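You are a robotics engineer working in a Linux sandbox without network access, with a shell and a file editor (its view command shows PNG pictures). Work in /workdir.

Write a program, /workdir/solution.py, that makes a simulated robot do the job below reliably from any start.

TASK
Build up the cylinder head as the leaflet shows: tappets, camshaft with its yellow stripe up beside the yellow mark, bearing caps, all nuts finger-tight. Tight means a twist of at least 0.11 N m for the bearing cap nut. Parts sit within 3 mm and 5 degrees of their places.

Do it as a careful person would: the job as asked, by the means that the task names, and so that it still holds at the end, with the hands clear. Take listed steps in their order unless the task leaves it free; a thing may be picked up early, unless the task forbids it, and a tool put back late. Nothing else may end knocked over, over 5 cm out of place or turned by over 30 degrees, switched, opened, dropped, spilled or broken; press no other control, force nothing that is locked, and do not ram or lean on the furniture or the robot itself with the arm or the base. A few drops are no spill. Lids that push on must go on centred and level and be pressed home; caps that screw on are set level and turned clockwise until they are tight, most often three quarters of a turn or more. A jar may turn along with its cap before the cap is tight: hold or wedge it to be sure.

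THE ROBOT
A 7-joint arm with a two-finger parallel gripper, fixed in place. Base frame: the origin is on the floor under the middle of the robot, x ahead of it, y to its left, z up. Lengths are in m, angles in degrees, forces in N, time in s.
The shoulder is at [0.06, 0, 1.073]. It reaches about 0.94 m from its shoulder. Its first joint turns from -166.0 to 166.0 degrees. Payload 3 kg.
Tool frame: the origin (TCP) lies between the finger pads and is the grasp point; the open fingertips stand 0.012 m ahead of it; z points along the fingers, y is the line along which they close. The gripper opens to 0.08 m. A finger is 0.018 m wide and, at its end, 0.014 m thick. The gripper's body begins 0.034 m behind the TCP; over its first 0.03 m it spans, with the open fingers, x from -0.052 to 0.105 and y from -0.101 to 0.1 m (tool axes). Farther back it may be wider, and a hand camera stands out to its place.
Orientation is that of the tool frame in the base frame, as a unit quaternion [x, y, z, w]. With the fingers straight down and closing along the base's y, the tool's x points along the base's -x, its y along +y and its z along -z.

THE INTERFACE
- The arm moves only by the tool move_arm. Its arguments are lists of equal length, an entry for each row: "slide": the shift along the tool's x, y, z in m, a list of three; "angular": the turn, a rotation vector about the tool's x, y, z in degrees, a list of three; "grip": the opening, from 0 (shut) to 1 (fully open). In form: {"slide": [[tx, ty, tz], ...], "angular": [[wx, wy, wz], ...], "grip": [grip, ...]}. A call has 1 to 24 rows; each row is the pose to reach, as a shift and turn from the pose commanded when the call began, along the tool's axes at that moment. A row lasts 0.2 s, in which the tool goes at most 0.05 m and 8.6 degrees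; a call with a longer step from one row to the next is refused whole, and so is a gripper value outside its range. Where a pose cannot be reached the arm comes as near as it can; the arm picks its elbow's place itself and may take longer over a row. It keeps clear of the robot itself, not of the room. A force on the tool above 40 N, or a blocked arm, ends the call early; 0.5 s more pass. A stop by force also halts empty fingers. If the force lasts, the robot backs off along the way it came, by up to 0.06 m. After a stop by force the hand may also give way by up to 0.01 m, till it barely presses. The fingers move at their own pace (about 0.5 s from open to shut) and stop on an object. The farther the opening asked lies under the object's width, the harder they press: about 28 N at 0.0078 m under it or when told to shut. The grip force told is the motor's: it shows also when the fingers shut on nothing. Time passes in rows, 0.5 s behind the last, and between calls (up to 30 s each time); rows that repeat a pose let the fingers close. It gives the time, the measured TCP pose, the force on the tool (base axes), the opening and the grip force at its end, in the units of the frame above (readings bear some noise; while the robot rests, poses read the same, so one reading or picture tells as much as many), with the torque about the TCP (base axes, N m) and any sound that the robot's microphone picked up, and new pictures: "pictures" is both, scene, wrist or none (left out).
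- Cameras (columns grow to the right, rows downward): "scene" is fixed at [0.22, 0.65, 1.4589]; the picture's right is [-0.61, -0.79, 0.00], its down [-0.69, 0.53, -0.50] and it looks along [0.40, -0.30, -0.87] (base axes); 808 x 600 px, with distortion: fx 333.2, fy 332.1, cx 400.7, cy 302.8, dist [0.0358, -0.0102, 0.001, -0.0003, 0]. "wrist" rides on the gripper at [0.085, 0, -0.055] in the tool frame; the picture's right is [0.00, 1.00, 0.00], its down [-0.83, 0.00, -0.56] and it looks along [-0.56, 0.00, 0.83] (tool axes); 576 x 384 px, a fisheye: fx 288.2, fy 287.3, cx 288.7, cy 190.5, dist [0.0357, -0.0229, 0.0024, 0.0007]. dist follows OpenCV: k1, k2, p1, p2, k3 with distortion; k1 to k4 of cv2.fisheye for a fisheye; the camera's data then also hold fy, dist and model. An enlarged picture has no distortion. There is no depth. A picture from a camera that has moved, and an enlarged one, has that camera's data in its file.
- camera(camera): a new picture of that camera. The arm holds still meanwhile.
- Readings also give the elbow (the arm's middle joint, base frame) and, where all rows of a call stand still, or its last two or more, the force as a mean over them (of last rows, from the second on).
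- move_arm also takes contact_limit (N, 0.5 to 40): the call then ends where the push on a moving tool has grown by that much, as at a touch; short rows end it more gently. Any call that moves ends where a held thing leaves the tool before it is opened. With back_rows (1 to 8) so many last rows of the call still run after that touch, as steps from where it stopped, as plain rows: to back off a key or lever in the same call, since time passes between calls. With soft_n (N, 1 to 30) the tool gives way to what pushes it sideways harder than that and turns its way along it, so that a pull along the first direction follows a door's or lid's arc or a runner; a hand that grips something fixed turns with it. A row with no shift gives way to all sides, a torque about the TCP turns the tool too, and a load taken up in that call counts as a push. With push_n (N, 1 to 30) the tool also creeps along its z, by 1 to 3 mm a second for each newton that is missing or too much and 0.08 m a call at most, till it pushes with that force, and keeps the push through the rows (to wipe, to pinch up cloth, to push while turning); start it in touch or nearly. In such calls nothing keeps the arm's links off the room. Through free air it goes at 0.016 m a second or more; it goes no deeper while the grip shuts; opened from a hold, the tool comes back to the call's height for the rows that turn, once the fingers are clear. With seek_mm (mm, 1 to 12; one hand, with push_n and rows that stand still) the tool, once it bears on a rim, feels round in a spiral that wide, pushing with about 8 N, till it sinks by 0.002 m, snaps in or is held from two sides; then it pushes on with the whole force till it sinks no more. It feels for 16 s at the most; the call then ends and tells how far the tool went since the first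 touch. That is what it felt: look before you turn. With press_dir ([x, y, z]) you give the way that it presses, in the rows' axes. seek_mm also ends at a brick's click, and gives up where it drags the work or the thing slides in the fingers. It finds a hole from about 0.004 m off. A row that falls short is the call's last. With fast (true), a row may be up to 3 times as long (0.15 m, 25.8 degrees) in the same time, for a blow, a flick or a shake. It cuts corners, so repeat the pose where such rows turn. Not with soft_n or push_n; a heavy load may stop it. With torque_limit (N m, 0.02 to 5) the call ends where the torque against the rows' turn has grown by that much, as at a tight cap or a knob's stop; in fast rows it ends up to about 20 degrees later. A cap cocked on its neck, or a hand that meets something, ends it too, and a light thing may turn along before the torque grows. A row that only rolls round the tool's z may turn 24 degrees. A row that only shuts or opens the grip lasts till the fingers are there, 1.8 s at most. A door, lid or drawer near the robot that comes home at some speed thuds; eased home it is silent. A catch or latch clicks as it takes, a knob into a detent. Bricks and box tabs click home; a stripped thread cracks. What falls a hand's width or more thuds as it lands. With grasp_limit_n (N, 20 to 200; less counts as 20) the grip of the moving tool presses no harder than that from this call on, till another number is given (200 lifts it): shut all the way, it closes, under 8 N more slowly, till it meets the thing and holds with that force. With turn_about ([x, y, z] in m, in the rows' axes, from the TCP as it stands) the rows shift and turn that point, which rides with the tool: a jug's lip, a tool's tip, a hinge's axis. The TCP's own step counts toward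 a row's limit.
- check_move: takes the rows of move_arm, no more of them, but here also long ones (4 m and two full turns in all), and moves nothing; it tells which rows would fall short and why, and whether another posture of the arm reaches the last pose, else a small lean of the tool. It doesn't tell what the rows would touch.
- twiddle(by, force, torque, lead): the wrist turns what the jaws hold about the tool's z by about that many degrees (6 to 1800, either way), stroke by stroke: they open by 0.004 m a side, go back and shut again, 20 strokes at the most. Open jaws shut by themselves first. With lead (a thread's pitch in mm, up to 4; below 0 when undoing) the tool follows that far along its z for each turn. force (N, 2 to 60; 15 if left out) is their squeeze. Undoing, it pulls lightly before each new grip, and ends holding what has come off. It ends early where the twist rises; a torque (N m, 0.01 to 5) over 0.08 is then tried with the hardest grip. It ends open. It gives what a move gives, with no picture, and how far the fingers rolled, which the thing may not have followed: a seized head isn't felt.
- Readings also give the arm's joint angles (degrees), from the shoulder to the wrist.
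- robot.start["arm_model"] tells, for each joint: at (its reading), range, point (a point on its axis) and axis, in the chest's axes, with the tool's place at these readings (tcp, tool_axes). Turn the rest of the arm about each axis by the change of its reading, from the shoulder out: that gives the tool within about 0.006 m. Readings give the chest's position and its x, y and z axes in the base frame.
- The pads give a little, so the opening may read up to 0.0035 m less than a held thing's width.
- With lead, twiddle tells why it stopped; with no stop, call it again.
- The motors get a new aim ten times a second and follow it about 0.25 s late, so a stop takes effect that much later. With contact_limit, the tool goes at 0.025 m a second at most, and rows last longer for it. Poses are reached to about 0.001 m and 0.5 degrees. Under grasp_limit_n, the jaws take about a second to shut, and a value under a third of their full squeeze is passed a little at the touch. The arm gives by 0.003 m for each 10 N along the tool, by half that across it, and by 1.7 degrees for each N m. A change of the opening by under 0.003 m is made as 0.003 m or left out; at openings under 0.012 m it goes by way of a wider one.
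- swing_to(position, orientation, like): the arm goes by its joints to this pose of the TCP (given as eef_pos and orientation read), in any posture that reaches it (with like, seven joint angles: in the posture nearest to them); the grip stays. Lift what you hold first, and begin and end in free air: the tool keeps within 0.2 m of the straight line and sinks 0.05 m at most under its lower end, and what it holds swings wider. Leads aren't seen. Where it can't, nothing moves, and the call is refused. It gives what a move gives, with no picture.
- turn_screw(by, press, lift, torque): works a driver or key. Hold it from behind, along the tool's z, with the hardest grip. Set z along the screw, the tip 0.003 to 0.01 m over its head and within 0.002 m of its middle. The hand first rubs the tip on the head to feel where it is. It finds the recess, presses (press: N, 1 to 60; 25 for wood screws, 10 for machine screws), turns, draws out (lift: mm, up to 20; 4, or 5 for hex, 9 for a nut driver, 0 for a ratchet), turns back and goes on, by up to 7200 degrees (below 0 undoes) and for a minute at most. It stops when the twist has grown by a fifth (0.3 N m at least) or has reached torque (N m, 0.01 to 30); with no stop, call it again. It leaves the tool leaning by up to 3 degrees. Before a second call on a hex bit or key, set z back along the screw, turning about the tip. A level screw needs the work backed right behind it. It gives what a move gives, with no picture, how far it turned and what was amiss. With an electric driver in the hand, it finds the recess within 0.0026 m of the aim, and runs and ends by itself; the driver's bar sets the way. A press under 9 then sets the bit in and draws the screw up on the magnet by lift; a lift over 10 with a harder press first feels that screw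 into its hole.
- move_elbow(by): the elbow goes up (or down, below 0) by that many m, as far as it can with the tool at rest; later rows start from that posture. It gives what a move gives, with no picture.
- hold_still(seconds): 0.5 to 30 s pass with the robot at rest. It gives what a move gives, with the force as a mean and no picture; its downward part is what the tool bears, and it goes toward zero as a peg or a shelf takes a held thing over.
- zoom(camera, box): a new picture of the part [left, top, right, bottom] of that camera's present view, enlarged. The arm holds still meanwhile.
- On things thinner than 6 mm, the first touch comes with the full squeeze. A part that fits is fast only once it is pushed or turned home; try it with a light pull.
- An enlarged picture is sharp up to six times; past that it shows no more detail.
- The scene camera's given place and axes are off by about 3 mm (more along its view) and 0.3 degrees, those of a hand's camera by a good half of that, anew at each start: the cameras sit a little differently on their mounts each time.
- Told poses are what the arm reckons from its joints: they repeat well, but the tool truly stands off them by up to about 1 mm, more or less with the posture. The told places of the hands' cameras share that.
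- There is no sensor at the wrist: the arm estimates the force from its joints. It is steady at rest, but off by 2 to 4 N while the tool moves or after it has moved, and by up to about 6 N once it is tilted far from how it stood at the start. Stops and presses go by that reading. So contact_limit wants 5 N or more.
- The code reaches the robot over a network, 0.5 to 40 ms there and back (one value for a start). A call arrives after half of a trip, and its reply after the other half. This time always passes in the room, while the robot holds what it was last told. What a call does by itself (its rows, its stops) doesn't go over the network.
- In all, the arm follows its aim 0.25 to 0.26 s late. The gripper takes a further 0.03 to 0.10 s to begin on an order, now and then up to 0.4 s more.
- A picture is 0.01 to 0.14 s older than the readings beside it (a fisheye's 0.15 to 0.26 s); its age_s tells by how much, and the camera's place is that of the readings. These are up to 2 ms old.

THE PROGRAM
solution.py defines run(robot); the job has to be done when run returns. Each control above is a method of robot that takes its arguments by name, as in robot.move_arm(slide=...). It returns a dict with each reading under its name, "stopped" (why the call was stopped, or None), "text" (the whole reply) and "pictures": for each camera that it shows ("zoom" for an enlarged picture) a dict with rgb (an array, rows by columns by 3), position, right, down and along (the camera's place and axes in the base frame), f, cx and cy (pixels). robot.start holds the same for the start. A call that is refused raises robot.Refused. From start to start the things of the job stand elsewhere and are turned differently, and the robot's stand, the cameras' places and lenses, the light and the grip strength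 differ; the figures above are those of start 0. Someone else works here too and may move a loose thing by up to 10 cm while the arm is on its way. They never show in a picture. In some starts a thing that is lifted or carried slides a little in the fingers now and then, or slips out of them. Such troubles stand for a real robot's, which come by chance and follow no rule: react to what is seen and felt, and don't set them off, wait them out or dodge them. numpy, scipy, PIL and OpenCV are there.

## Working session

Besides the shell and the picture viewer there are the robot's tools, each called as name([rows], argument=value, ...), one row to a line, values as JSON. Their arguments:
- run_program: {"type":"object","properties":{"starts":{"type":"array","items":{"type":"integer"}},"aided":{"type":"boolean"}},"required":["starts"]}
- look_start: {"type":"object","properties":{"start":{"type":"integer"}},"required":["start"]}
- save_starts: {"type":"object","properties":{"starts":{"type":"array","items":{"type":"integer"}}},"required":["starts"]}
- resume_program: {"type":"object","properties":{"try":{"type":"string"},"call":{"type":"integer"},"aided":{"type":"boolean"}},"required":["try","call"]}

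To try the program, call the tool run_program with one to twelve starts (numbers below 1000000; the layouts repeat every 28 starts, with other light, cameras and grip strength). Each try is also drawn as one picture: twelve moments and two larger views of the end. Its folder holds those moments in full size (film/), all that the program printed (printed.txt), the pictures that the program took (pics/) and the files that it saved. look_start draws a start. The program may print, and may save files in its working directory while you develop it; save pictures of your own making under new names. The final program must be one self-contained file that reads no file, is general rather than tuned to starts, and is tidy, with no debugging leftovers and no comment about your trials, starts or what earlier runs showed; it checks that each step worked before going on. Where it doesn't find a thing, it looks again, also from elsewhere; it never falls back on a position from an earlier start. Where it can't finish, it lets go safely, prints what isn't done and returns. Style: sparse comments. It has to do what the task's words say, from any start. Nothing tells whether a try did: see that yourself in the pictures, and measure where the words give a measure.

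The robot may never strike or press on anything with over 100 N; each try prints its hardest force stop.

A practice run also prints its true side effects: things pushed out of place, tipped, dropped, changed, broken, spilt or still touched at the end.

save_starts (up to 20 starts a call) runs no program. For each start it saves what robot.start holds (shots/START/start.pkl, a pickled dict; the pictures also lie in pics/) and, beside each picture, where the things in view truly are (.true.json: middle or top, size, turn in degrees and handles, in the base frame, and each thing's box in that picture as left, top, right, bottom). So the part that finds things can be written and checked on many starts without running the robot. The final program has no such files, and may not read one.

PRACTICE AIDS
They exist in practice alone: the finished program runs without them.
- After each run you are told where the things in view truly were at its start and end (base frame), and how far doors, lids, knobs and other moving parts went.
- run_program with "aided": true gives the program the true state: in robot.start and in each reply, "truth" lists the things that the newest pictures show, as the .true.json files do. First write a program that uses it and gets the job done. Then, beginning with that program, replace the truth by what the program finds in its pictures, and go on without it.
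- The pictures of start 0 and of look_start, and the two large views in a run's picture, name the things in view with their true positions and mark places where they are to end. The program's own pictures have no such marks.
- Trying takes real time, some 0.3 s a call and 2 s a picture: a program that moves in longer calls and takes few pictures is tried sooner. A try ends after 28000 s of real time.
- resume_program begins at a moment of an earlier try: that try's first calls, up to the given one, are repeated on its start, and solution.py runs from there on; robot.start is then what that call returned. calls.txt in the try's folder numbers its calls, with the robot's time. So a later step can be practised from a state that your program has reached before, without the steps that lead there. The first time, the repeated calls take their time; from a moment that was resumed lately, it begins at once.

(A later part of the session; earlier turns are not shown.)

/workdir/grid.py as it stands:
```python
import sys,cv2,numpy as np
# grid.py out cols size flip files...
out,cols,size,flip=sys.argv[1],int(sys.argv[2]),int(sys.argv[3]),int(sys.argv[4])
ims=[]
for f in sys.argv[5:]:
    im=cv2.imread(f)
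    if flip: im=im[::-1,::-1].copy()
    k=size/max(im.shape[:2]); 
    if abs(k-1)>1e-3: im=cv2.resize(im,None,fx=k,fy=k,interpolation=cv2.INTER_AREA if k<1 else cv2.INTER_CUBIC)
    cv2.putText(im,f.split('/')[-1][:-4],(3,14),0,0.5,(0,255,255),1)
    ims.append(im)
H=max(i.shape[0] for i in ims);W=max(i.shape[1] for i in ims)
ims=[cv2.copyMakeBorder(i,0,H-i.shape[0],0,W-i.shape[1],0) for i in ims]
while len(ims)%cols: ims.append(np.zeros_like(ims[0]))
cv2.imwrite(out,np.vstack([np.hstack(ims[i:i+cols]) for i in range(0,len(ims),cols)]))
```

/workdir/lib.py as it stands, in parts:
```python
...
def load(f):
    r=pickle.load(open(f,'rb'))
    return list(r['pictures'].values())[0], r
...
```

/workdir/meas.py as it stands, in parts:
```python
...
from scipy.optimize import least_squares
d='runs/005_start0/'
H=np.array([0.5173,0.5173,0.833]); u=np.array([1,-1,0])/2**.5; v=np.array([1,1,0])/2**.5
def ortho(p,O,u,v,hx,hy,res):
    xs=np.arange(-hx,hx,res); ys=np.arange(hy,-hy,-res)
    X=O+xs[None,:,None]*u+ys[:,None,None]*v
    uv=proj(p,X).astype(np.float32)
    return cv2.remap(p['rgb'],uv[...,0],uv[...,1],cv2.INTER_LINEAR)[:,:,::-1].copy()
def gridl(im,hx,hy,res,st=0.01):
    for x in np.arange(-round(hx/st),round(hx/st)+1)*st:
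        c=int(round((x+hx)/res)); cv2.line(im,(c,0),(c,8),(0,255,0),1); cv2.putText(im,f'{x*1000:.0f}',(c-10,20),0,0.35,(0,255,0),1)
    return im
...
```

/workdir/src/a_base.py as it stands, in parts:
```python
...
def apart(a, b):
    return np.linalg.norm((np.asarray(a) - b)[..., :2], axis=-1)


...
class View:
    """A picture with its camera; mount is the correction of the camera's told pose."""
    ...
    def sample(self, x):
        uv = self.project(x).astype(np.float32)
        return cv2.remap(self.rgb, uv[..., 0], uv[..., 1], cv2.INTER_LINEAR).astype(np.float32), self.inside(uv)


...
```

run_program(starts=[0,1,2,3,4,5,6,7,8,9,10,11])

```text
start 0: the program ran to its end; ended at 13 s after 9 calls; force stops 0; side effects: none; picture: runs/014_start0/film.png
truly, at the start (base frame, m): large silver tappet middle [0.213, 0.701, 0.757], turned -28.0 degrees; small black tappet middle [0.277, 0.666, 0.757], turned -28.0 degrees; large silver tappet middle [0.309, 0.726, 0.757], turned -28.0 degrees; small black tappet middle [0.246, 0.76, 0.757], turned -28.0 degrees; large silver tappet middle [0.278, 0.82, 0.757], turned -28.0 degrees; small black tappet middle [0.341, 0.786, 0.757], turned -28.0 degrees; camshaft middle [0.39, 0.424, 0.769], turned -55.0 degrees; bearing cap middle [0.747, 0.356, 0.754], turned -31.0 degrees; bearing cap middle [0.792, 0.327, 0.754], turned -36.0 degrees; bearing cap middle [0.838, 0.298, 0.754], turned -32.0 degrees; bearing cap nut middle [0.704, 0.289, 0.749], turned -33.0 degrees; bearing cap nut middle [0.677, 0.247, 0.749], turned -24.0 degrees; bearing cap nut middle [0.749, 0.26, 0.749], turned -16.0 degrees; bearing cap nut middle [0.722, 0.218, 0.749], turned -7.0 degrees; bearing cap nut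 middle [0.795, 0.231, 0.749], turned 1.0 degrees; bearing cap nut middle [0.767, 0.189, 0.749], turned 10.0 degrees
truly, at the end (base frame, m): large silver tappet middle [0.213, 0.701, 0.757], turned -28.0 degrees; small black tappet middle [0.277, 0.666, 0.757], turned -28.0 degrees; large silver tappet middle [0.309, 0.726, 0.757], turned -28.0 degrees; small black tappet middle [0.246, 0.76, 0.757], turned -28.0 degrees; large silver tappet middle [0.278, 0.82, 0.757], turned -28.0 degrees; small black tappet middle [0.341, 0.786, 0.757], turned -28.0 degrees; camshaft middle [0.39, 0.424, 0.769], turned -55.0 degrees; bearing cap middle [0.747, 0.356, 0.754], turned -31.0 degrees; bearing cap middle [0.792, 0.327, 0.754], turned -36.0 degrees; bearing cap middle [0.838, 0.298, 0.754], turned -32.0 degrees; bearing cap nut middle [0.704, 0.289, 0.749], turned -33.0 degrees; bearing cap nut middle [0.677, 0.247, 0.749], turned -24.0 degrees; bearing cap nut middle [0.749, 0.26, 0.749], turned -16.0 degrees; bearing cap nut middle [0.722, 0.218, 0.749], turned -7.0 degrees; bearing cap nut middle [0.795, 0.231, 0.749], turned 1.0 degrees; bearing cap nut middle [0.767, 0.189, 0.749], turned 10.0 degrees
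-20 True [ 0.55  -0.178  1.069] [0.5491, -0.1779, 1.0691] 3.1 [-3.1, 3.8, -17.3, 112.0, 0.9, 78.1, -0.7]
20 True [0.55  0.179 1.069] [0.55, 0.1786, 1.0697] 6.5 [16.7, 3.8, 3.4, 111.7, -0.2, 78.3, 0.0]
60 True [0.32  0.452 1.069] [0.3202, 0.451, 1.0694] 9.8 [36.8, 4.2, 23.9, 111.7, -1.7, 78.4, 1.4]
100 True [-0.031  0.513  1.069] [-0.0306, 0.5131, 1.0693] 13.1 [57.0, 5.4, 44.3, 111.6, -3.4, 78.6, 2.7]

start 1: the program ran to its end; ended at 15 s after 9 calls; force stops 0; side effects: none; picture: runs/014_start1/film.png
truly, at the start (base frame, m): large silver tappet middle [0.198, 0.621, 0.757], turned -45.0 degrees; small black tappet middle [0.249, 0.57, 0.757], turned -45.0 degrees; large silver tappet middle [0.297, 0.619, 0.757], turned -45.0 degrees; small black tappet middle [0.246, 0.669, 0.757], turned -45.0 degrees; large silver tappet middle [0.294, 0.718, 0.757], turned -45.0 degrees; small black tappet middle [0.345, 0.667, 0.757], turned -45.0 degrees; camshaft middle [0.382, 0.366, 0.769], turned -37.0 degrees; bearing cap middle [0.722, 0.413, 0.754], turned -39.0 degrees; bearing cap middle [0.762, 0.377, 0.754], turned -44.0 degrees; bearing cap middle [0.803, 0.342, 0.754], turned -40.0 degrees; bearing cap nut middle [0.669, 0.353, 0.749], turned -41.0 degrees; bearing cap nut middle [0.636, 0.316, 0.749], turned -32.0 degrees; bearing cap nut middle [0.71, 0.317, 0.749], turned -24.0 degrees; bearing cap nut middle [0.676, 0.28, 0.749], turned -15.0 degrees; bearing cap nut middle [0.75, 0.282, 0.749], turned -7.0 degrees; bearing cap nut middle [0.717, 0.244, 0.749], turned 2.0 degrees
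truly, at the end (base frame, m): large silver tappet middle [0.198, 0.621, 0.757], turned -45.0 degrees; small black tappet middle [0.249, 0.57, 0.757], turned -45.0 degrees; large silver tappet middle [0.297, 0.619, 0.757], turned -45.0 degrees; small black tappet middle [0.246, 0.669, 0.757], turned -45.0 degrees; large silver tappet middle [0.294, 0.718, 0.757], turned -45.0 degrees; small black tappet middle [0.345, 0.667, 0.757], turned -45.0 degrees; camshaft middle [0.382, 0.366, 0.769], turned -37.0 degrees; bearing cap middle [0.722, 0.413, 0.754], turned -39.0 degrees; bearing cap middle [0.762, 0.377, 0.754], turned -44.0 degrees; bearing cap middle [0.803, 0.342, 0.754], turned -40.0 degrees; bearing cap nut middle [0.669, 0.353, 0.749], turned -41.0 degrees; bearing cap nut middle [0.636, 0.316, 0.749], turned -32.0 degrees; bearing cap nut middle [0.71, 0.317, 0.749], turned -24.0 degrees; bearing cap nut middle [0.676, 0.28, 0.749], turned -15.0 degrees; bearing cap nut middle [0.75, 0.282, 0.749], turned -7.0 degrees; bearing cap nut middle [0.717, 0.244, 0.749], turned 2.0 degrees
-20 True [ 0.548 -0.179  1.07 ] [0.548, -0.1787, 1.0693] 4.8 [12.2, 4.2, -33.1, 112.1, 2.1, 78.2, -2.0]
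20 True [0.549 0.177 1.07 ] [0.5488, 0.1774, 1.0702] 8.1 [30.5, 3.8, -10.8, 111.8, 0.7, 78.6, -0.7]
60 True [0.321 0.45  1.07 ] [0.3205, 0.4497, 1.0699] 11.5 [49.3, 3.8, 10.9, 111.8, -0.8, 78.6, 0.6]
100 True [-0.029  0.512  1.07 ] [-0.0295, 0.5124, 1.0704] 14.8 [68.1, 4.4, 32.7, 111.7, -2.1, 78.6, 1.5]

start 2: the program ran to its end; ended at 12 s after 9 calls; force stops 0; side effects: none; picture: runs/014_start2/film.png
truly, at the start (base frame, m): large silver tappet middle [0.668, 0.407, 0.757], turned -108.0 degrees; small black tappet middle [0.646, 0.338, 0.757], turned -108.0 degrees; large silver tappet middle [0.71, 0.317, 0.757], turned -108.0 degrees; small black tappet middle [0.733, 0.385, 0.757], turned -108.0 degrees; large silver tappet middle [0.797, 0.364, 0.757], turned -108.0 degrees; small black tappet middle [0.775, 0.296, 0.757], turned -108.0 degrees; camshaft middle [0.55, 0.049, 0.769], turned -92.0 degrees; bearing cap middle [0.705, -0.286, 0.754], turned -68.0 degrees; bearing cap middle [0.723, -0.337, 0.754], turned -73.0 degrees; bearing cap middle [0.741, -0.388, 0.754], turned -69.0 degrees; bearing cap nut middle [0.63, -0.313, 0.749], turned -70.0 degrees; bearing cap nut middle [0.583, -0.33, 0.749], turned -61.0 degrees; bearing cap nut middle [0.648, -0.364, 0.749], turned -53.0 degrees; bearing cap nut middle [0.601, -0.381, 0.749], turned -44.0 degrees; bearing cap nut middle [0.666, -0.415, 0.749], turned -36.0 degrees; bearing cap nut middle [0.619, -0.432, 0.749], turned -27.0 degrees
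truly, at the end (base frame, m): large silver tappet middle [0.668, 0.407, 0.757], turned -108.0 degrees; small black tappet middle [0.646, 0.338, 0.757], turned -108.0 degrees; large silver tappet middle [0.71, 0.317, 0.757], turned -108.0 degrees; small black tappet middle [0.733, 0.385, 0.757], turned -108.0 degrees; large silver tappet middle [0.797, 0.364, 0.757], turned -108.0 degrees; small black tappet middle [0.775, 0.296, 0.757], turned -108.0 degrees; camshaft middle [0.55, 0.049, 0.769], turned -92.0 degrees; bearing cap middle [0.705, -0.286, 0.754], turned -68.0 degrees; bearing cap middle [0.723, -0.337, 0.754], turned -73.0 degrees; bearing cap middle [0.741, -0.388, 0.754], turned -69.0 degrees; bearing cap nut middle [0.63, -0.313, 0.749], turned -70.0 degrees; bearing cap nut middle [0.583, -0.33, 0.749], turned -61.0 degrees; bearing cap nut middle [0.648, -0.364, 0.749], turned -53.0 degrees; bearing cap nut middle [0.601, -0.381, 0.749], turned -44.0 degrees; bearing cap nut middle [0.666, -0.415, 0.749], turned -36.0 degrees; bearing cap nut middle [0.619, -0.432, 0.749], turned -27.0 degrees
-20 True [ 0.549 -0.177  1.07 ] [0.5495, -0.1767, 1.0697] 2.2 [-19.9, 3.8, 0.1, 111.7, -0.1, 78.6, 0.3]
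20 True [0.549 0.179 1.07 ] [0.5482, 0.1789, 1.0701] 5.5 [1.6, 4.0, 19.0, 111.7, -1.2, 78.7, 1.2]
60 True [0.319 0.451 1.07 ] [0.3192, 0.451, 1.0692] 8.9 [23.0, 4.6, 38.1, 112.0, -2.6, 78.3, 2.4]
100 True [-0.032  0.512  1.07 ] [-0.0323, 0.5116, 1.0697] 12.2 [45.2, 6.6, 56.9, 111.8, -4.9, 78.6, 4.1]

start 3: the program ran to its end; ended at 17 s after 10 calls; force stops 0; side effects: none; picture: runs/014_start3/film.png
truly, at the start (base frame, m): large silver tappet middle [0.06, 0.682, 0.757], turned -8.0 degrees; small black tappet middle [0.131, 0.672, 0.757], turned -8.0 degrees; large silver tappet middle [0.141, 0.74, 0.757], turned -8.0 degrees; small black tappet middle [0.07, 0.75, 0.757], turned -8.0 degrees; large silver tappet middle [0.079, 0.817, 0.757], turned -8.0 degrees; small black tappet middle [0.15, 0.807, 0.757], turned -8.0 degrees; camshaft middle [0.206, 0.323, 0.769], turned -45.0 degrees; bearing cap middle [0.541, 0.382, 0.754], turned -56.0 degrees; bearing cap middle [0.569, 0.336, 0.754], turned -61.0 degrees; bearing cap middle [0.597, 0.29, 0.754], turned -57.0 degrees; bearing cap nut middle [0.473, 0.34, 0.749], turned -58.0 degrees; bearing cap nut middle [0.43, 0.314, 0.749], turned -49.0 degrees; bearing cap nut middle [0.501, 0.294, 0.749], turned -41.0 degrees; bearing cap nut middle [0.458, 0.268, 0.749], turned -32.0 degrees; bearing cap nut middle [0.529, 0.248, 0.749], turned -24.0 degrees; bearing cap nut middle [0.487, 0.222, 0.749], turned -15.0 degrees
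truly, at the end (base frame, m): large silver tappet middle [0.06, 0.682, 0.757], turned -8.0 degrees; small black tappet middle [0.131, 0.672, 0.757], turned -8.0 degrees; large silver tappet middle [0.141, 0.74, 0.757], turned -8.0 degrees; small black tappet middle [0.07, 0.75, 0.757], turned -8.0 degrees; large silver tappet middle [0.079, 0.817, 0.757], turned -8.0 degrees; small black tappet middle [0.15, 0.807, 0.757], turned -8.0 degrees; camshaft middle [0.206, 0.323, 0.769], turned -45.0 degrees; bearing cap middle [0.541, 0.382, 0.754], turned -56.0 degrees; bearing cap middle [0.569, 0.336, 0.754], turned -61.0 degrees; bearing cap middle [0.597, 0.29, 0.754], turned -57.0 degrees; bearing cap nut middle [0.473, 0.34, 0.749], turned -58.0 degrees; bearing cap nut middle [0.43, 0.314, 0.749], turned -49.0 degrees; bearing cap nut middle [0.501, 0.294, 0.749], turned -41.0 degrees; bearing cap nut middle [0.458, 0.268, 0.749], turned -32.0 degrees; bearing cap nut middle [0.529, 0.248, 0.749], turned -24.0 degrees; bearing cap nut middle [0.487, 0.222, 0.749], turned -15.0 degrees
-20 True [ 0.55  -0.177  1.07 ] [0.5491, -0.1777, 1.0701] 7.1 [8.6, 4.4, -29.3, 111.6, 2.0, 78.7, -1.5]
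20 True [0.549 0.179 1.07 ] [0.5485, 0.1789, 1.0695] 10.4 [27.4, 3.9, -7.4, 111.6, 0.3, 78.6, -0.1]
60 True [0.319 0.451 1.07 ] [0.319, 0.4512, 1.0696] 13.7 [46.5, 4.0, 14.0, 111.6, -0.9, 78.8, 1.0]
100 True [-0.032  0.513  1.07 ] [-0.0311, 0.5128, 1.0704] 17.1 [65.6, 4.7, 35.4, 111.6, -2.4, 78.7, 2.4]

start 4: the program ran to its end; ended at 13 s after 9 calls; force stops 0; side effects: none; picture: runs/014_start4/film.png
truly, at the start (base frame, m): large silver tappet middle [0.17, 0.677, 0.757], turned -15.0 degrees; small black tappet middle [0.24, 0.658, 0.757], turned -15.0 degrees; large silver tappet middle [0.258, 0.723, 0.757], turned -15.0 degrees; small black tappet middle [0.188, 0.742, 0.757], turned -15.0 degrees; large silver tappet middle [0.206, 0.808, 0.757], turned -15.0 degrees; small black tappet middle [0.276, 0.789, 0.757], turned -15.0 degrees; camshaft middle [0.3, 0.317, 0.769], turned -49.0 degrees; bearing cap middle [0.702, 0.263, 0.754], turned -52.0 degrees; bearing cap middle [0.733, 0.219, 0.754], turned -57.0 degrees; bearing cap middle [0.765, 0.176, 0.754], turned -53.0 degrees; bearing cap nut middle [0.637, 0.216, 0.749], turned -54.0 degrees; bearing cap nut middle [0.596, 0.187, 0.749], turned -45.0 degrees; bearing cap nut middle [0.669, 0.173, 0.749], turned -37.0 degrees; bearing cap nut middle [0.628, 0.143, 0.749], turned -28.0 degrees; bearing cap nut middle [0.7, 0.129, 0.749], turned -20.0 degrees; bearing cap nut middle [0.66, 0.1, 0.749], turned -11.0 degrees
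truly, at the end (base frame, m): large silver tappet middle [0.17, 0.677, 0.757], turned -15.0 degrees; small black tappet middle [0.24, 0.658, 0.757], turned -15.0 degrees; large silver tappet middle [0.258, 0.723, 0.757], turned -15.0 degrees; small black tappet middle [0.188, 0.742, 0.757], turned -15.0 degrees; large silver tappet middle [0.206, 0.808, 0.757], turned -15.0 degrees; small black tappet middle [0.276, 0.789, 0.757], turned -15.0 degrees; camshaft middle [0.3, 0.317, 0.769], turned -49.0 degrees; bearing cap middle [0.702, 0.263, 0.754], turned -52.0 degrees; bearing cap middle [0.733, 0.219, 0.754], turned -57.0 degrees; bearing cap middle [0.765, 0.176, 0.754], turned -53.0 degrees; bearing cap nut middle [0.637, 0.216, 0.749], turned -54.0 degrees; bearing cap nut middle [0.596, 0.187, 0.749], turned -45.0 degrees; bearing cap nut middle [0.669, 0.173, 0.749], turned -37.0 degrees; bearing cap nut middle [0.628, 0.143, 0.749], turned -28.0 degrees; bearing cap nut middle [0.7, 0.129, 0.749], turned -20.0 degrees; bearing cap nut middle [0.66, 0.1, 0.749], turned -11.0 degrees
-20 True [ 0.549 -0.177  1.07 ] [0.5494, -0.1768, 1.0693] 3.4 [1.0, 3.9, -21.3, 112.0, 1.2, 78.2, -1.0]
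20 True [0.549 0.179 1.07 ] [0.5484, 0.179, 1.0691] 6.7 [20.4, 3.7, -0.3, 111.9, -0.1, 78.4, 0.4]
60 True [0.319 0.451 1.07 ] [0.3189, 0.4514, 1.0698] 10.0 [40.1, 4.0, 20.6, 111.7, -1.3, 78.5, 1.3]
100 True [-0.032  0.512  1.07 ] [-0.0319, 0.5127, 1.0701] 13.3 [59.9, 5.2, 41.4, 111.4, -3.0, 78.9, 2.6]

start 5: the program ran to its end; ended at 14 s after 9 calls; force stops 0; side effects: none; picture: runs/014_start5/film.png
truly, at the start (base frame, m): large silver tappet middle [0.47, 0.499, 0.757], turned -101.0 degrees; small black tappet middle [0.456, 0.428, 0.757], turned -101.0 degrees; large silver tappet middle [0.523, 0.415, 0.757], turned -101.0 degrees; small black tappet middle [0.536, 0.486, 0.757], turned -101.0 degrees; large silver tappet middle [0.603, 0.473, 0.757], turned -101.0 degrees; small black tappet middle [0.589, 0.402, 0.757], turned -101.0 degrees; camshaft middle [0.454, 0.1, 0.769], turned -85.0 degrees; bearing cap middle [0.735, -0.129, 0.754], turned -74.0 degrees; bearing cap middle [0.747, -0.181, 0.754], turned -79.0 degrees; bearing cap middle [0.76, -0.234, 0.754], turned -75.0 degrees; bearing cap nut middle [0.657, -0.148, 0.749], turned -76.0 degrees; bearing cap nut middle [0.608, -0.16, 0.749], turned -67.0 degrees; bearing cap nut middle [0.67, -0.2, 0.749], turned -59.0 degrees; bearing cap nut middle [0.621, -0.212, 0.749], turned -50.0 degrees; bearing cap nut middle [0.683, -0.253, 0.749], turned -42.0 degrees; bearing cap nut middle [0.634, -0.265, 0.749], turned -33.0 degrees
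truly, at the end (base frame, m): large silver tappet middle [0.47, 0.499, 0.757], turned -101.0 degrees; small black tappet middle [0.456, 0.428, 0.757], turned -101.0 degrees; large silver tappet middle [0.523, 0.415, 0.757], turned -101.0 degrees; small black tappet middle [0.536, 0.486, 0.757], turned -101.0 degrees; large silver tappet middle [0.603, 0.473, 0.757], turned -101.0 degrees; small black tappet middle [0.589, 0.402, 0.757], turned -101.0 degrees; camshaft middle [0.454, 0.1, 0.769], turned -85.0 degrees; bearing cap middle [0.735, -0.129, 0.754], turned -74.0 degrees; bearing cap middle [0.747, -0.181, 0.754], turned -79.0 degrees; bearing cap middle [0.76, -0.234, 0.754], turned -75.0 degrees; bearing cap nut middle [0.657, -0.148, 0.749], turned -76.0 degrees; bearing cap nut middle [0.608, -0.16, 0.749], turned -67.0 degrees; bearing cap nut middle [0.67, -0.2, 0.749], turned -59.0 degrees; bearing cap nut middle [0.621, -0.212, 0.749], turned -50.0 degrees; bearing cap nut middle [0.683, -0.253, 0.749], turned -42.0 degrees; bearing cap nut middle [0.634, -0.265, 0.749], turned -33.0 degrees
-20 True [ 0.55  -0.179  1.07 ] [0.55, -0.1789, 1.0696] 3.4 [-2.3, 4.2, -18.3, 111.5, 1.3, 78.5, -1.2]
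20 True [0.551 0.178 1.07 ] [0.5508, 0.1779, 1.0698] 6.8 [17.4, 4.1, 2.5, 111.4, 0.0, 78.7, 0.1]
60 True [0.321 0.452 1.07 ] [0.3212, 0.4521, 1.0694] 10.1 [37.5, 4.5, 23.1, 111.3, -1.7, 78.7, 1.2]
100 True [-0.03   0.514  1.07 ] [-0.0303, 0.5141, 1.0693] 13.5 [57.7, 5.6, 43.6, 111.4, -3.5, 78.7, 2.9]

start 6: the program ran to its end; ended at 14 s after 9 calls; force stops 0; side effects: none; picture: runs/014_start6/film.png
truly, at the start (base frame, m): large silver tappet middle [0.224, 0.563, 0.757], turned -43.0 degrees; small black tappet middle [0.276, 0.514, 0.757], turned -43.0 degrees; large silver tappet middle [0.323, 0.563, 0.757], turned -43.0 degrees; small black tappet middle [0.27, 0.613, 0.757], turned -43.0 degrees; large silver tappet middle [0.317, 0.662, 0.757], turned -43.0 degrees; small black tappet middle [0.369, 0.613, 0.757], turned -43.0 degrees; camshaft middle [0.332, 0.27, 0.769], turned -53.0 degrees; bearing cap middle [0.707, 0.252, 0.754], turned -63.0 degrees; bearing cap middle [0.73, 0.203, 0.754], turned -68.0 degrees; bearing cap middle [0.753, 0.154, 0.754], turned -64.0 degrees; bearing cap nut middle [0.635, 0.219, 0.749], turned -65.0 degrees; bearing cap nut middle [0.59, 0.198, 0.749], turned -56.0 degrees; bearing cap nut middle [0.658, 0.17, 0.749], turned -48.0 degrees; bearing cap nut middle [0.612, 0.149, 0.749], turned -39.0 degrees; bearing cap nut middle [0.68, 0.121, 0.749], turned -31.0 degrees; bearing cap nut middle [0.635, 0.1, 0.749], turned -22.0 degrees
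truly, at the end (base frame, m): large silver tappet middle [0.224, 0.563, 0.757], turned -43.0 degrees; small black tappet middle [0.276, 0.514, 0.757], turned -43.0 degrees; large silver tappet middle [0.323, 0.563, 0.757], turned -43.0 degrees; small black tappet middle [0.27, 0.613, 0.757], turned -43.0 degrees; large silver tappet middle [0.317, 0.662, 0.757], turned -43.0 degrees; small black tappet middle [0.369, 0.613, 0.757], turned -43.0 degrees; camshaft middle [0.332, 0.27, 0.769], turned -53.0 degrees; bearing cap middle [0.707, 0.252, 0.754], turned -63.0 degrees; bearing cap middle [0.73, 0.203, 0.754], turned -68.0 degrees; bearing cap middle [0.753, 0.154, 0.754], turned -64.0 degrees; bearing cap nut middle [0.635, 0.219, 0.749], turned -65.0 degrees; bearing cap nut middle [0.59, 0.198, 0.749], turned -56.0 degrees; bearing cap nut middle [0.658, 0.17, 0.749], turned -48.0 degrees; bearing cap nut middle [0.612, 0.149, 0.749], turned -39.0 degrees; bearing cap nut middle [0.68, 0.121, 0.749], turned -31.0 degrees; bearing cap nut middle [0.635, 0.1, 0.749], turned -22.0 degrees
-20 True [ 0.55  -0.179  1.069] [0.5496, -0.1787, 1.0695] 3.9 [5.8, 4.3, -26.5, 111.6, 1.7, 78.5, -1.2]
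20 True [0.55  0.178 1.069] [0.5503, 0.1778, 1.0695] 7.3 [24.8, 4.1, -5.0, 111.3, 0.4, 78.7, -0.2]
60 True [0.321 0.451 1.069] [0.3212, 0.4515, 1.0695] 10.6 [44.1, 4.0, 16.2, 111.8, -0.9, 78.2, 0.7]
100 True [-0.03   0.514  1.069] [-0.0301, 0.5131, 1.0691] 13.9 [63.5, 4.9, 37.5, 111.7, -2.9, 78.5, 2.1]

start 7: the program ran to its end; ended at 16 s after 10 calls; force stops 0; side effects: none; picture: runs/014_start7/film.png
truly, at the start (base frame, m): large silver tappet middle [0.214, 0.724, 0.757], turned -73.0 degrees; small black tappet middle [0.235, 0.656, 0.757], turned -73.0 degrees; large silver tappet middle [0.3, 0.675, 0.757], turned -73.0 degrees; small black tappet middle [0.279, 0.744, 0.757], turned -73.0 degrees; large silver tappet middle [0.345, 0.763, 0.757], turned -73.0 degrees; small black tappet middle [0.365, 0.694, 0.757], turned -73.0 degrees; camshaft middle [0.443, 0.385, 0.769], turned -40.0 degrees; bearing cap middle [0.75, 0.29, 0.754], turned -49.0 degrees; bearing cap middle [0.784, 0.248, 0.754], turned -54.0 degrees; bearing cap middle [0.818, 0.206, 0.754], turned -50.0 degrees; bearing cap nut middle [0.688, 0.24, 0.749], turned -51.0 degrees; bearing cap nut middle [0.649, 0.208, 0.749], turned -42.0 degrees; bearing cap nut middle [0.722, 0.198, 0.749], turned -34.0 degrees; bearing cap nut middle [0.683, 0.166, 0.749], turned -25.0 degrees; bearing cap nut middle [0.756, 0.156, 0.749], turned -17.0 degrees; bearing cap nut middle [0.717, 0.124, 0.749], turned -8.0 degrees
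truly, at the end (base frame, m): large silver tappet middle [0.214, 0.724, 0.757], turned -73.0 degrees; small black tappet middle [0.235, 0.656, 0.757], turned -73.0 degrees; large silver tappet middle [0.3, 0.675, 0.757], turned -73.0 degrees; small black tappet middle [0.279, 0.744, 0.757], turned -73.0 degrees; large silver tappet middle [0.345, 0.763, 0.757], turned -73.0 degrees; small black tappet middle [0.365, 0.694, 0.757], turned -73.0 degrees; camshaft middle [0.443, 0.385, 0.769], turned -40.0 degrees; bearing cap middle [0.75, 0.29, 0.754], turned -49.0 degrees; bearing cap middle [0.784, 0.248, 0.754], turned -54.0 degrees; bearing cap middle [0.818, 0.206, 0.754], turned -50.0 degrees; bearing cap nut middle [0.688, 0.24, 0.749], turned -51.0 degrees; bearing cap nut middle [0.649, 0.208, 0.749], turned -42.0 degrees; bearing cap nut middle [0.722, 0.198, 0.749], turned -34.0 degrees; bearing cap nut middle [0.683, 0.166, 0.749], turned -25.0 degrees; bearing cap nut middle [0.756, 0.156, 0.749], turned -17.0 degrees; bearing cap nut middle [0.717, 0.124, 0.749], turned -8.0 degrees
-20 True [ 0.548 -0.178  1.07 ] [0.5487, -0.1779, 1.0698] 6.5 [38.7, 7.5, -61.1, 111.7, 6.2, 78.9, -4.9]
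20 True [0.549 0.177 1.07 ] [0.5486, 0.1781, 1.0706] 9.8 [55.7, 4.4, -36.6, 111.9, 2.5, 78.5, -2.1]
60 True [0.32 0.45 1.07] [0.32, 0.4502, 1.0701] 13.1 [72.5, 3.7, -12.8, 111.8, 0.7, 78.5, -0.4]
100 True [-0.03   0.512  1.07 ] [-0.03, 0.512, 1.0699] 16.5 [88.8, 3.8, 11.4, 111.8, -0.6, 78.6, 0.4]

start 8: the program ran to its end; ended at 16 s after 10 calls; force stops 0; side effects: none; picture: runs/014_start8/film.png
truly, at the start (base frame, m): large silver tappet middle [0.005, 0.714, 0.757], turned -50.0 degrees; small black tappet middle [0.052, 0.659, 0.757], turned -50.0 degrees; large silver tappet middle [0.104, 0.703, 0.757], turned -50.0 degrees; small black tappet middle [0.057, 0.758, 0.757], turned -50.0 degrees; large silver tappet middle [0.109, 0.802, 0.757], turned -50.0 degrees; small black tappet middle [0.155, 0.747, 0.757], turned -50.0 degrees; camshaft middle [0.224, 0.307, 0.769], turned -39.0 degrees; bearing cap middle [0.581, 0.376, 0.754], turned -44.0 degrees; bearing cap middle [0.618, 0.337, 0.754], turned -49.0 degrees; bearing cap middle [0.656, 0.298, 0.754], turned -45.0 degrees; bearing cap nut middle [0.523, 0.321, 0.749], turned -46.0 degrees; bearing cap nut middle [0.487, 0.286, 0.749], turned -37.0 degrees; bearing cap nut middle [0.561, 0.282, 0.749], turned -29.0 degrees; bearing cap nut middle [0.524, 0.247, 0.749], turned -20.0 degrees; bearing cap nut middle [0.598, 0.243, 0.749], turned -12.0 degrees; bearing cap nut middle [0.562, 0.208, 0.749], turned -3.0 degrees
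truly, at the end (base frame, m): large silver tappet middle [0.005, 0.714, 0.757], turned -50.0 degrees; small black tappet middle [0.052, 0.659, 0.757], turned -50.0 degrees; large silver tappet middle [0.104, 0.703, 0.757], turned -50.0 degrees; small black tappet middle [0.057, 0.758, 0.757], turned -50.0 degrees; large silver tappet middle [0.109, 0.802, 0.757], turned -50.0 degrees; small black tappet middle [0.155, 0.747, 0.757], turned -50.0 degrees; camshaft middle [0.224, 0.307, 0.769], turned -39.0 degrees; bearing cap middle [0.581, 0.376, 0.754], turned -44.0 degrees; bearing cap middle [0.618, 0.337, 0.754], turned -49.0 degrees; bearing cap middle [0.656, 0.298, 0.754], turned -45.0 degrees; bearing cap nut middle [0.523, 0.321, 0.749], turned -46.0 degrees; bearing cap nut middle [0.487, 0.286, 0.749], turned -37.0 degrees; bearing cap nut middle [0.561, 0.282, 0.749], turned -29.0 degrees; bearing cap nut middle [0.524, 0.247, 0.749], turned -20.0 degrees; bearing cap nut middle [0.598, 0.243, 0.749], turned -12.0 degrees; bearing cap nut middle [0.562, 0.208, 0.749], turned -3.0 degrees
-20 True [ 0.548 -0.179  1.07 ] [0.5486, -0.1789, 1.0694] 6.3 [30.1, 5.9, -51.8, 111.9, 4.1, 78.5, -3.6]
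20 True [0.549 0.177 1.07 ] [0.5489, 0.1771, 1.0693] 9.6 [47.1, 4.1, -27.9, 112.0, 1.8, 78.3, -1.5]
60 True [0.321 0.45  1.07 ] [0.3214, 0.4499, 1.0702] 13.0 [64.5, 3.8, -4.8, 111.7, 0.4, 78.7, -0.4]
100 True [-0.029  0.513  1.07 ] [-0.029, 0.5125, 1.0702] 16.3 [81.7, 4.0, 18.6, 111.7, -1.2, 78.6, 0.9]

start 9: the program ran to its end; ended at 14 s after 9 calls; force stops 0; side effects: none; picture: runs/014_start9/film.png
truly, at the start (base frame, m): large silver tappet middle [0.131, 0.651, 0.757], turned -36.0 degrees; small black tappet middle [0.189, 0.609, 0.757], turned -36.0 degrees; large silver tappet middle [0.229, 0.664, 0.757], turned -36.0 degrees; small black tappet middle [0.171, 0.706, 0.757], turned -36.0 degrees; large silver tappet middle [0.211, 0.761, 0.757], turned -36.0 degrees; small black tappet middle [0.269, 0.719, 0.757], turned -36.0 degrees; camshaft middle [0.379, 0.392, 0.769], turned -35.0 degrees; bearing cap middle [0.691, 0.309, 0.754], turned -52.0 degrees; bearing cap middle [0.723, 0.266, 0.754], turned -57.0 degrees; bearing cap middle [0.755, 0.222, 0.754], turned -53.0 degrees; bearing cap nut middle [0.627, 0.261, 0.749], turned -54.0 degrees; bearing cap nut middle [0.586, 0.232, 0.749], turned -45.0 degrees; bearing cap nut middle [0.659, 0.218, 0.749], turned -37.0 degrees; bearing cap nut middle [0.618, 0.188, 0.749], turned -28.0 degrees; bearing cap nut middle [0.691, 0.175, 0.749], turned -20.0 degrees; bearing cap nut middle [0.651, 0.145, 0.749], turned -11.0 degrees
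truly, at the end (base frame, m): large silver tappet middle [0.131, 0.651, 0.757], turned -36.0 degrees; small black tappet middle [0.189, 0.609, 0.757], turned -36.0 degrees; large silver tappet middle [0.229, 0.664, 0.757], turned -36.0 degrees; small black tappet middle [0.171, 0.706, 0.757], turned -36.0 degrees; large silver tappet middle [0.211, 0.761, 0.757], turned -36.0 degrees; small black tappet middle [0.269, 0.719, 0.757], turned -36.0 degrees; camshaft middle [0.379, 0.392, 0.769], turned -35.0 degrees; bearing cap middle [0.691, 0.309, 0.754], turned -52.0 degrees; bearing cap middle [0.723, 0.266, 0.754], turned -57.0 degrees; bearing cap middle [0.755, 0.222, 0.754], turned -53.0 degrees; bearing cap nut middle [0.627, 0.261, 0.749], turned -54.0 degrees; bearing cap nut middle [0.586, 0.232, 0.749], turned -45.0 degrees; bearing cap nut middle [0.659, 0.218, 0.749], turned -37.0 degrees; bearing cap nut middle [0.618, 0.188, 0.749], turned -28.0 degrees; bearing cap nut middle [0.691, 0.175, 0.749], turned -20.0 degrees; bearing cap nut middle [0.651, 0.145, 0.749], turned -11.0 degrees
-20 True [ 0.551 -0.179  1.07 ] [0.5503, -0.1793, 1.0699] 4.2 [6.7, 4.3, -27.5, 111.7, 1.7, 78.2, -1.5]
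20 True [0.551 0.178 1.07 ] [0.5508, 0.1786, 1.0696] 7.5 [25.6, 4.2, -5.8, 111.3, 0.5, 78.7, -0.6]
60 True [0.322 0.452 1.07 ] [0.3215, 0.4523, 1.0691] 10.8 [44.9, 4.5, 15.5, 111.1, -1.1, 78.9, 0.8]
100 True [-0.03   0.514  1.07 ] [-0.0298, 0.5144, 1.0694] 14.2 [64.2, 5.2, 36.7, 111.3, -2.6, 78.7, 2.0]

start 10: the program ran to its end; ended at 14 s after 9 calls; force stops 0; side effects: none; picture: runs/014_start10/film.png
truly, at the start (base frame, m): large silver tappet middle [0.165, 0.698, 0.757], turned -71.0 degrees; small black tappet middle [0.188, 0.63, 0.757], turned -71.0 degrees; large silver tappet middle [0.252, 0.652, 0.757], turned -71.0 degrees; small black tappet middle [0.229, 0.72, 0.757], turned -71.0 degrees; large silver tappet middle [0.293, 0.742, 0.757], turned -71.0 degrees; small black tappet middle [0.317, 0.674, 0.757], turned -71.0 degrees; camshaft middle [0.414, 0.409, 0.769], turned -41.0 degrees; bearing cap middle [0.785, 0.409, 0.754], turned -42.0 degrees; bearing cap middle [0.824, 0.372, 0.754], turned -47.0 degrees; bearing cap middle [0.863, 0.334, 0.754], turned -43.0 degrees; bearing cap nut middle [0.73, 0.352, 0.749], turned -44.0 degrees; bearing cap nut middle [0.695, 0.317, 0.749], turned -35.0 degrees; bearing cap nut middle [0.768, 0.315, 0.749], turned -27.0 degrees; bearing cap nut middle [0.733, 0.279, 0.749], turned -18.0 degrees; bearing cap nut middle [0.807, 0.277, 0.749], turned -10.0 degrees; bearing cap nut middle [0.772, 0.241, 0.749], turned -1.0 degrees
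truly, at the end (base frame, m): large silver tappet middle [0.165, 0.698, 0.757], turned -71.0 degrees; small black tappet middle [0.188, 0.63, 0.757], turned -71.0 degrees; large silver tappet middle [0.252, 0.652, 0.757], turned -71.0 degrees; small black tappet middle [0.229, 0.72, 0.757], turned -71.0 degrees; large silver tappet middle [0.293, 0.742, 0.757], turned -71.0 degrees; small black tappet middle [0.317, 0.674, 0.757], turned -71.0 degrees; camshaft middle [0.414, 0.409, 0.769], turned -41.0 degrees; bearing cap middle [0.785, 0.409, 0.754], turned -42.0 degrees; bearing cap middle [0.824, 0.372, 0.754], turned -47.0 degrees; bearing cap middle [0.863, 0.334, 0.754], turned -43.0 degrees; bearing cap nut middle [0.73, 0.352, 0.749], turned -44.0 degrees; bearing cap nut middle [0.695, 0.317, 0.749], turned -35.0 degrees; bearing cap nut middle [0.768, 0.315, 0.749], turned -27.0 degrees; bearing cap nut middle [0.733, 0.279, 0.749], turned -18.0 degrees; bearing cap nut middle [0.807, 0.277, 0.749], turned -10.0 degrees; bearing cap nut middle [0.772, 0.241, 0.749], turned -1.0 degrees
-20 True [ 0.55  -0.177  1.069] [0.5496, -0.1776, 1.069] 3.8 [2.5, 4.2, -22.9, 111.7, 1.3, 78.5, -1.0]
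20 True [0.549 0.179 1.069] [0.5492, 0.1791, 1.0695] 7.1 [21.7, 3.8, -1.7, 111.8, 0.2, 78.3, -0.1]
60 True [0.32  0.452 1.069] [0.3196, 0.4517, 1.0694] 10.4 [41.4, 4.0, 19.3, 111.7, -1.4, 78.4, 1.4]
100 True [-0.031  0.513  1.069] [-0.0312, 0.5128, 1.0692] 13.7 [61.1, 5.0, 40.2, 111.7, -3.0, 78.5, 2.6]

start 11: the program ran to its end; ended at 16 s after 10 calls; force stops 0; side effects: none; picture: runs/014_start11/film.png
truly, at the start (base frame, m): large silver tappet middle [0.091, 0.659, 0.757], turned -57.0 degrees; small black tappet middle [0.13, 0.598, 0.757], turned -57.0 degrees; large silver tappet middle [0.187, 0.635, 0.757], turned -57.0 degrees; small black tappet middle [0.148, 0.696, 0.757], turned -57.0 degrees; large silver tappet middle [0.206, 0.732, 0.757], turned -57.0 degrees; small black tappet middle [0.245, 0.672, 0.757], turned -57.0 degrees; camshaft middle [0.249, 0.337, 0.769], turned -46.0 degrees; bearing cap middle [0.582, 0.23, 0.754], turned -26.0 degrees; bearing cap middle [0.63, 0.205, 0.754], turned -31.0 degrees; bearing cap middle [0.678, 0.18, 0.754], turned -27.0 degrees; bearing cap nut middle [0.545, 0.16, 0.749], turned -28.0 degrees; bearing cap nut middle [0.522, 0.116, 0.749], turned -19.0 degrees; bearing cap nut middle [0.593, 0.135, 0.749], turned -11.0 degrees; bearing cap nut middle [0.57, 0.09, 0.749], turned -2.0 degrees; bearing cap nut middle [0.641, 0.109, 0.749], turned 6.0 degrees; bearing cap nut middle [0.617, 0.065, 0.749], turned 15.0 degrees
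truly, at the end (base frame, m): large silver tappet middle [0.091, 0.659, 0.757], turned -57.0 degrees; small black tappet middle [0.13, 0.598, 0.757], turned -57.0 degrees; large silver tappet middle [0.187, 0.635, 0.757], turned -57.0 degrees; small black tappet middle [0.148, 0.696, 0.757], turned -57.0 degrees; large silver tappet middle [0.206, 0.732, 0.757], turned -57.0 degrees; small black tappet middle [0.245, 0.672, 0.757], turned -57.0 degrees; camshaft middle [0.249, 0.337, 0.769], turned -46.0 degrees; bearing cap middle [0.582, 0.23, 0.754], turned -26.0 degrees; bearing cap middle [0.63, 0.205, 0.754], turned -31.0 degrees; bearing cap middle [0.678, 0.18, 0.754], turned -27.0 degrees; bearing cap nut middle [0.545, 0.16, 0.749], turned -28.0 degrees; bearing cap nut middle [0.522, 0.116, 0.749], turned -19.0 degrees; bearing cap nut middle [0.593, 0.135, 0.749], turned -11.0 degrees; bearing cap nut middle [0.57, 0.09, 0.749], turned -2.0 degrees; bearing cap nut middle [0.641, 0.109, 0.749], turned 6.0 degrees; bearing cap nut middle [0.617, 0.065, 0.749], turned 15.0 degrees
-20 True [ 0.549 -0.179  1.07 ] [0.5491, -0.1786, 1.0695] 6.4 [27.2, 6.0, -48.8, 111.4, 4.0, 79.0, -3.5]
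20 True [0.55  0.177 1.07 ] [0.5501, 0.1773, 1.07] 9.7 [44.5, 4.3, -25.2, 111.6, 1.6, 78.5, -1.2]
60 True [0.321 0.451 1.07 ] [0.3208, 0.4505, 1.0692] 13.1 [62.2, 3.8, -2.3, 111.8, 0.0, 78.4, -0.1]
100 True [-0.03   0.513  1.07 ] [-0.0296, 0.513, 1.0696] 16.4 [79.6, 4.1, 20.8, 111.7, -1.2, 78.5, 0.9]
```

```bash
cd /workdir && cat > dl.py <<'E'
import json,glob,os,sys,cv2,numpy as np
def build(extra=''):
    src=''.join(open(f).read()+'\n\n' for f in sorted(glob.glob('/workdir/src/[a-y]_*.py')))
    return src.rstrip('\n')+'\n'+extra
def pic(f):
    f=f.rsplit('.',1)[0] if f.endswith(('.png','.json')) else f
    p=json.load(open(f+'.json')); p['rgb']=cv2.imread(f+'.png')[:,:,::-1].copy(); return p
def pics(run,pat='*'):
    fs=glob.glob(f'/workdir/runs/{run}/pics/{pat}.png')
    return sorted(fs,key=lambda f:int(os.path.basename(f).split('_')[0]))
def truth0(s):
    t=[]
    for f in glob.glob(f'/workdir/shots/{s%28}/pics/*.true.json'):
        for x in json.load(open(f))['things']:
            if not any(x['centre']==y['centre'] for y in t): t.append(x)
    return t
def save(ims,cols,out='/workdir/v/a.png'):
    ims=[np.clip(i,0,255).astype(np.uint8) for i in ims]
    ims=[i if i.ndim==3 else cv2.cvtColor(i,cv2.COLOR_GRAY2RGB) for i in ims]
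    H=max(i.shape[0] for i in ims);W=max(i.shape[1] for i in ims)
    ims=[cv2.copyMakeBorder(i,0,H-i.shape[0],0,W-i.shape[1],0) for i in ims]
    while len(ims)%cols: ims.append(np.zeros_like(ims[0]))
    cv2.imwrite(out,np.vstack([np.hstack(ims[i:i+cols]) for i in range(0,len(ims),cols)])[:,:,::-1])
E
cat > t1.py <<'E'
from dl import *
exec(build())
ims=[]
for s in (0,2,3,6,8,10):
    vs=[View(pic(f)) for f in pics(f'014_start{s}','*wrist')[-4:]]
    xs=np.arange(-.2,1.1,.0025); ys=np.arange(1.05,-.6,-.0025)
    X=np.stack(list(np.meshgrid(xs,ys))+[np.full((len(ys),len(xs)),.75)],-1)
    best=np.full(X.shape[:2],9.);im=np.zeros(X.shape)
    for v in vs:
        c,ok=v.sample(X); d=apart(X,v.eye.p); m=ok&(d<best); im[m]=c[m]; best[m]=d[m]
    ims.append(im)
save(ims,3)
print(pics('014_start0'))
E
python3 t1.py
```

```text
['/workdir/runs/014_start0/pics/000_scene.png', '/workdir/runs/014_start0/pics/000_wrist.png', '/workdir/runs/014_start0/pics/001_wrist.png', '/workdir/runs/014_start0/pics/003_wrist.png', '/workdir/runs/014_start0/pics/006_wrist.png', '/workdir/runs/014_start0/pics/008_wrist.png', '/workdir/runs/014_start0/pics/011_wrist.png']
```

View /workdir/v/a.png

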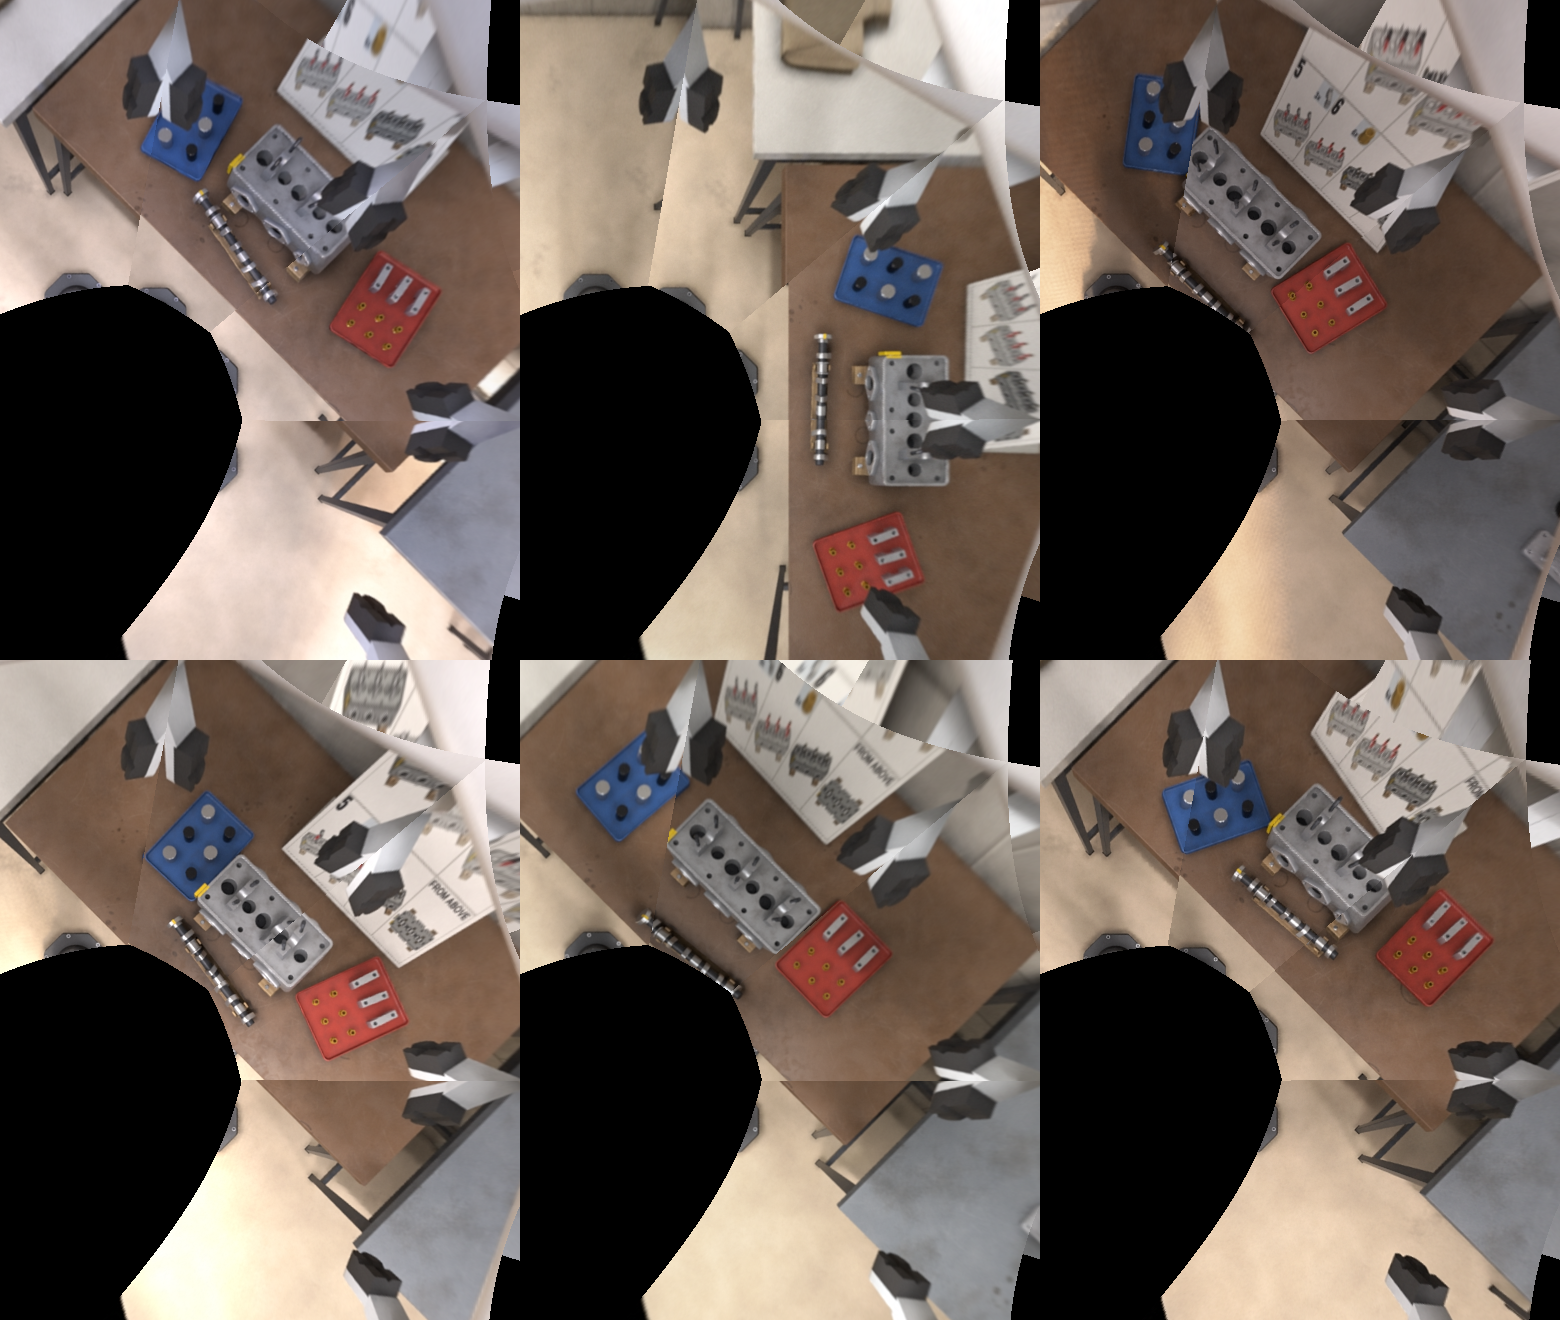

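```bash
cd /workdir && python3 - <<'E'
from lib import *
import cv2
from meas import ortho
HY=np.radians(-45.16); H0=np.array([0.5178,0.5181,0.8245])
u=np.array([np.cos(HY),np.sin(HY),0]); v=np.cross([0,0,1],u)
d='runs/005_start0/'
def gl(im,hx,hy,res):
    for x in np.arange(-16,17)*.01:
        c=int(round((x+hx)/res)); cv2.line(im,(c,0),(c,8),(0,255,0),1); cv2.putText(im,f'{x*1000:.0f}',(c-10,20),0,0.35,(0,255,0),1)
    return im
ims=[ortho(load(d+n+'.pkl')[0],H0,u,v,0.175,0.085,0.00025) for n in ['top0','top1','top2']]
im=ims[0].copy(); im[:,500:]=ims[1][:,500:]; im[:,900:]=ims[2][:,900:]
C=np.array([0.39,0.424,0.769]); cu=np.array([np.cos(np.radians(-55)),np.sin(np.radians(-55)),0]); cv=np.cross([0,0,1],cu)
C=C+cu*0.016
ims=[ortho(load(d+n+'.pkl')[0],C-cu*.01,cu,cv,0.175,0.035,0.00025) for n in ['cam0','cam1','cam2']]
im2=ims[0].copy(); im2[:,460:]=ims[1][:,460:]; im2[:,900:]=ims[2][:,900:]
cv2.imwrite('v/b.png',np.vstack([gl(im,.175,.085,.00025),gl(im2,.185,.035,.00025)]))
E
ls runs/007_start0/*.png runs/008_start0/*.png runs/010_start0/*.png runs/011_start0/*.png | xargs -n1 basename | tr '\n' ' '; python3 grid.py v/a.png 4 380 1 runs/007_start0/t_a.png runs/008_start0/t0_{e,f,g,h}.png runs/008_start0/t1_{e,g,h}.png
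```

```text
film.png hand0.png hand1.png t_a.png t_b.png t_c.png t_d.png t_e.png t_f.png t_fw.png t_g.png t_gs.png t_w.png film.png t0_b.png t0_e.png t0_f.png t0_g.png t0_h.png t1_b.png t1_e.png t1_f.png t1_g.png t1_h.png t2_b.png t2_e.png t2_f.png t2_g.png t2_h.png t3_b.png t3_e.png t3_f.png t3_g.png t3_h.png c_a.png c_b.png c_b2.png c_c.png c_d.png c_e.png c_f.png film.png n_a.png film.png n0_b.png n0_c.png n0_d.png n0_e0.png n0_e1.png n0_e2.png n0_e3.png n0_e4.png 
```

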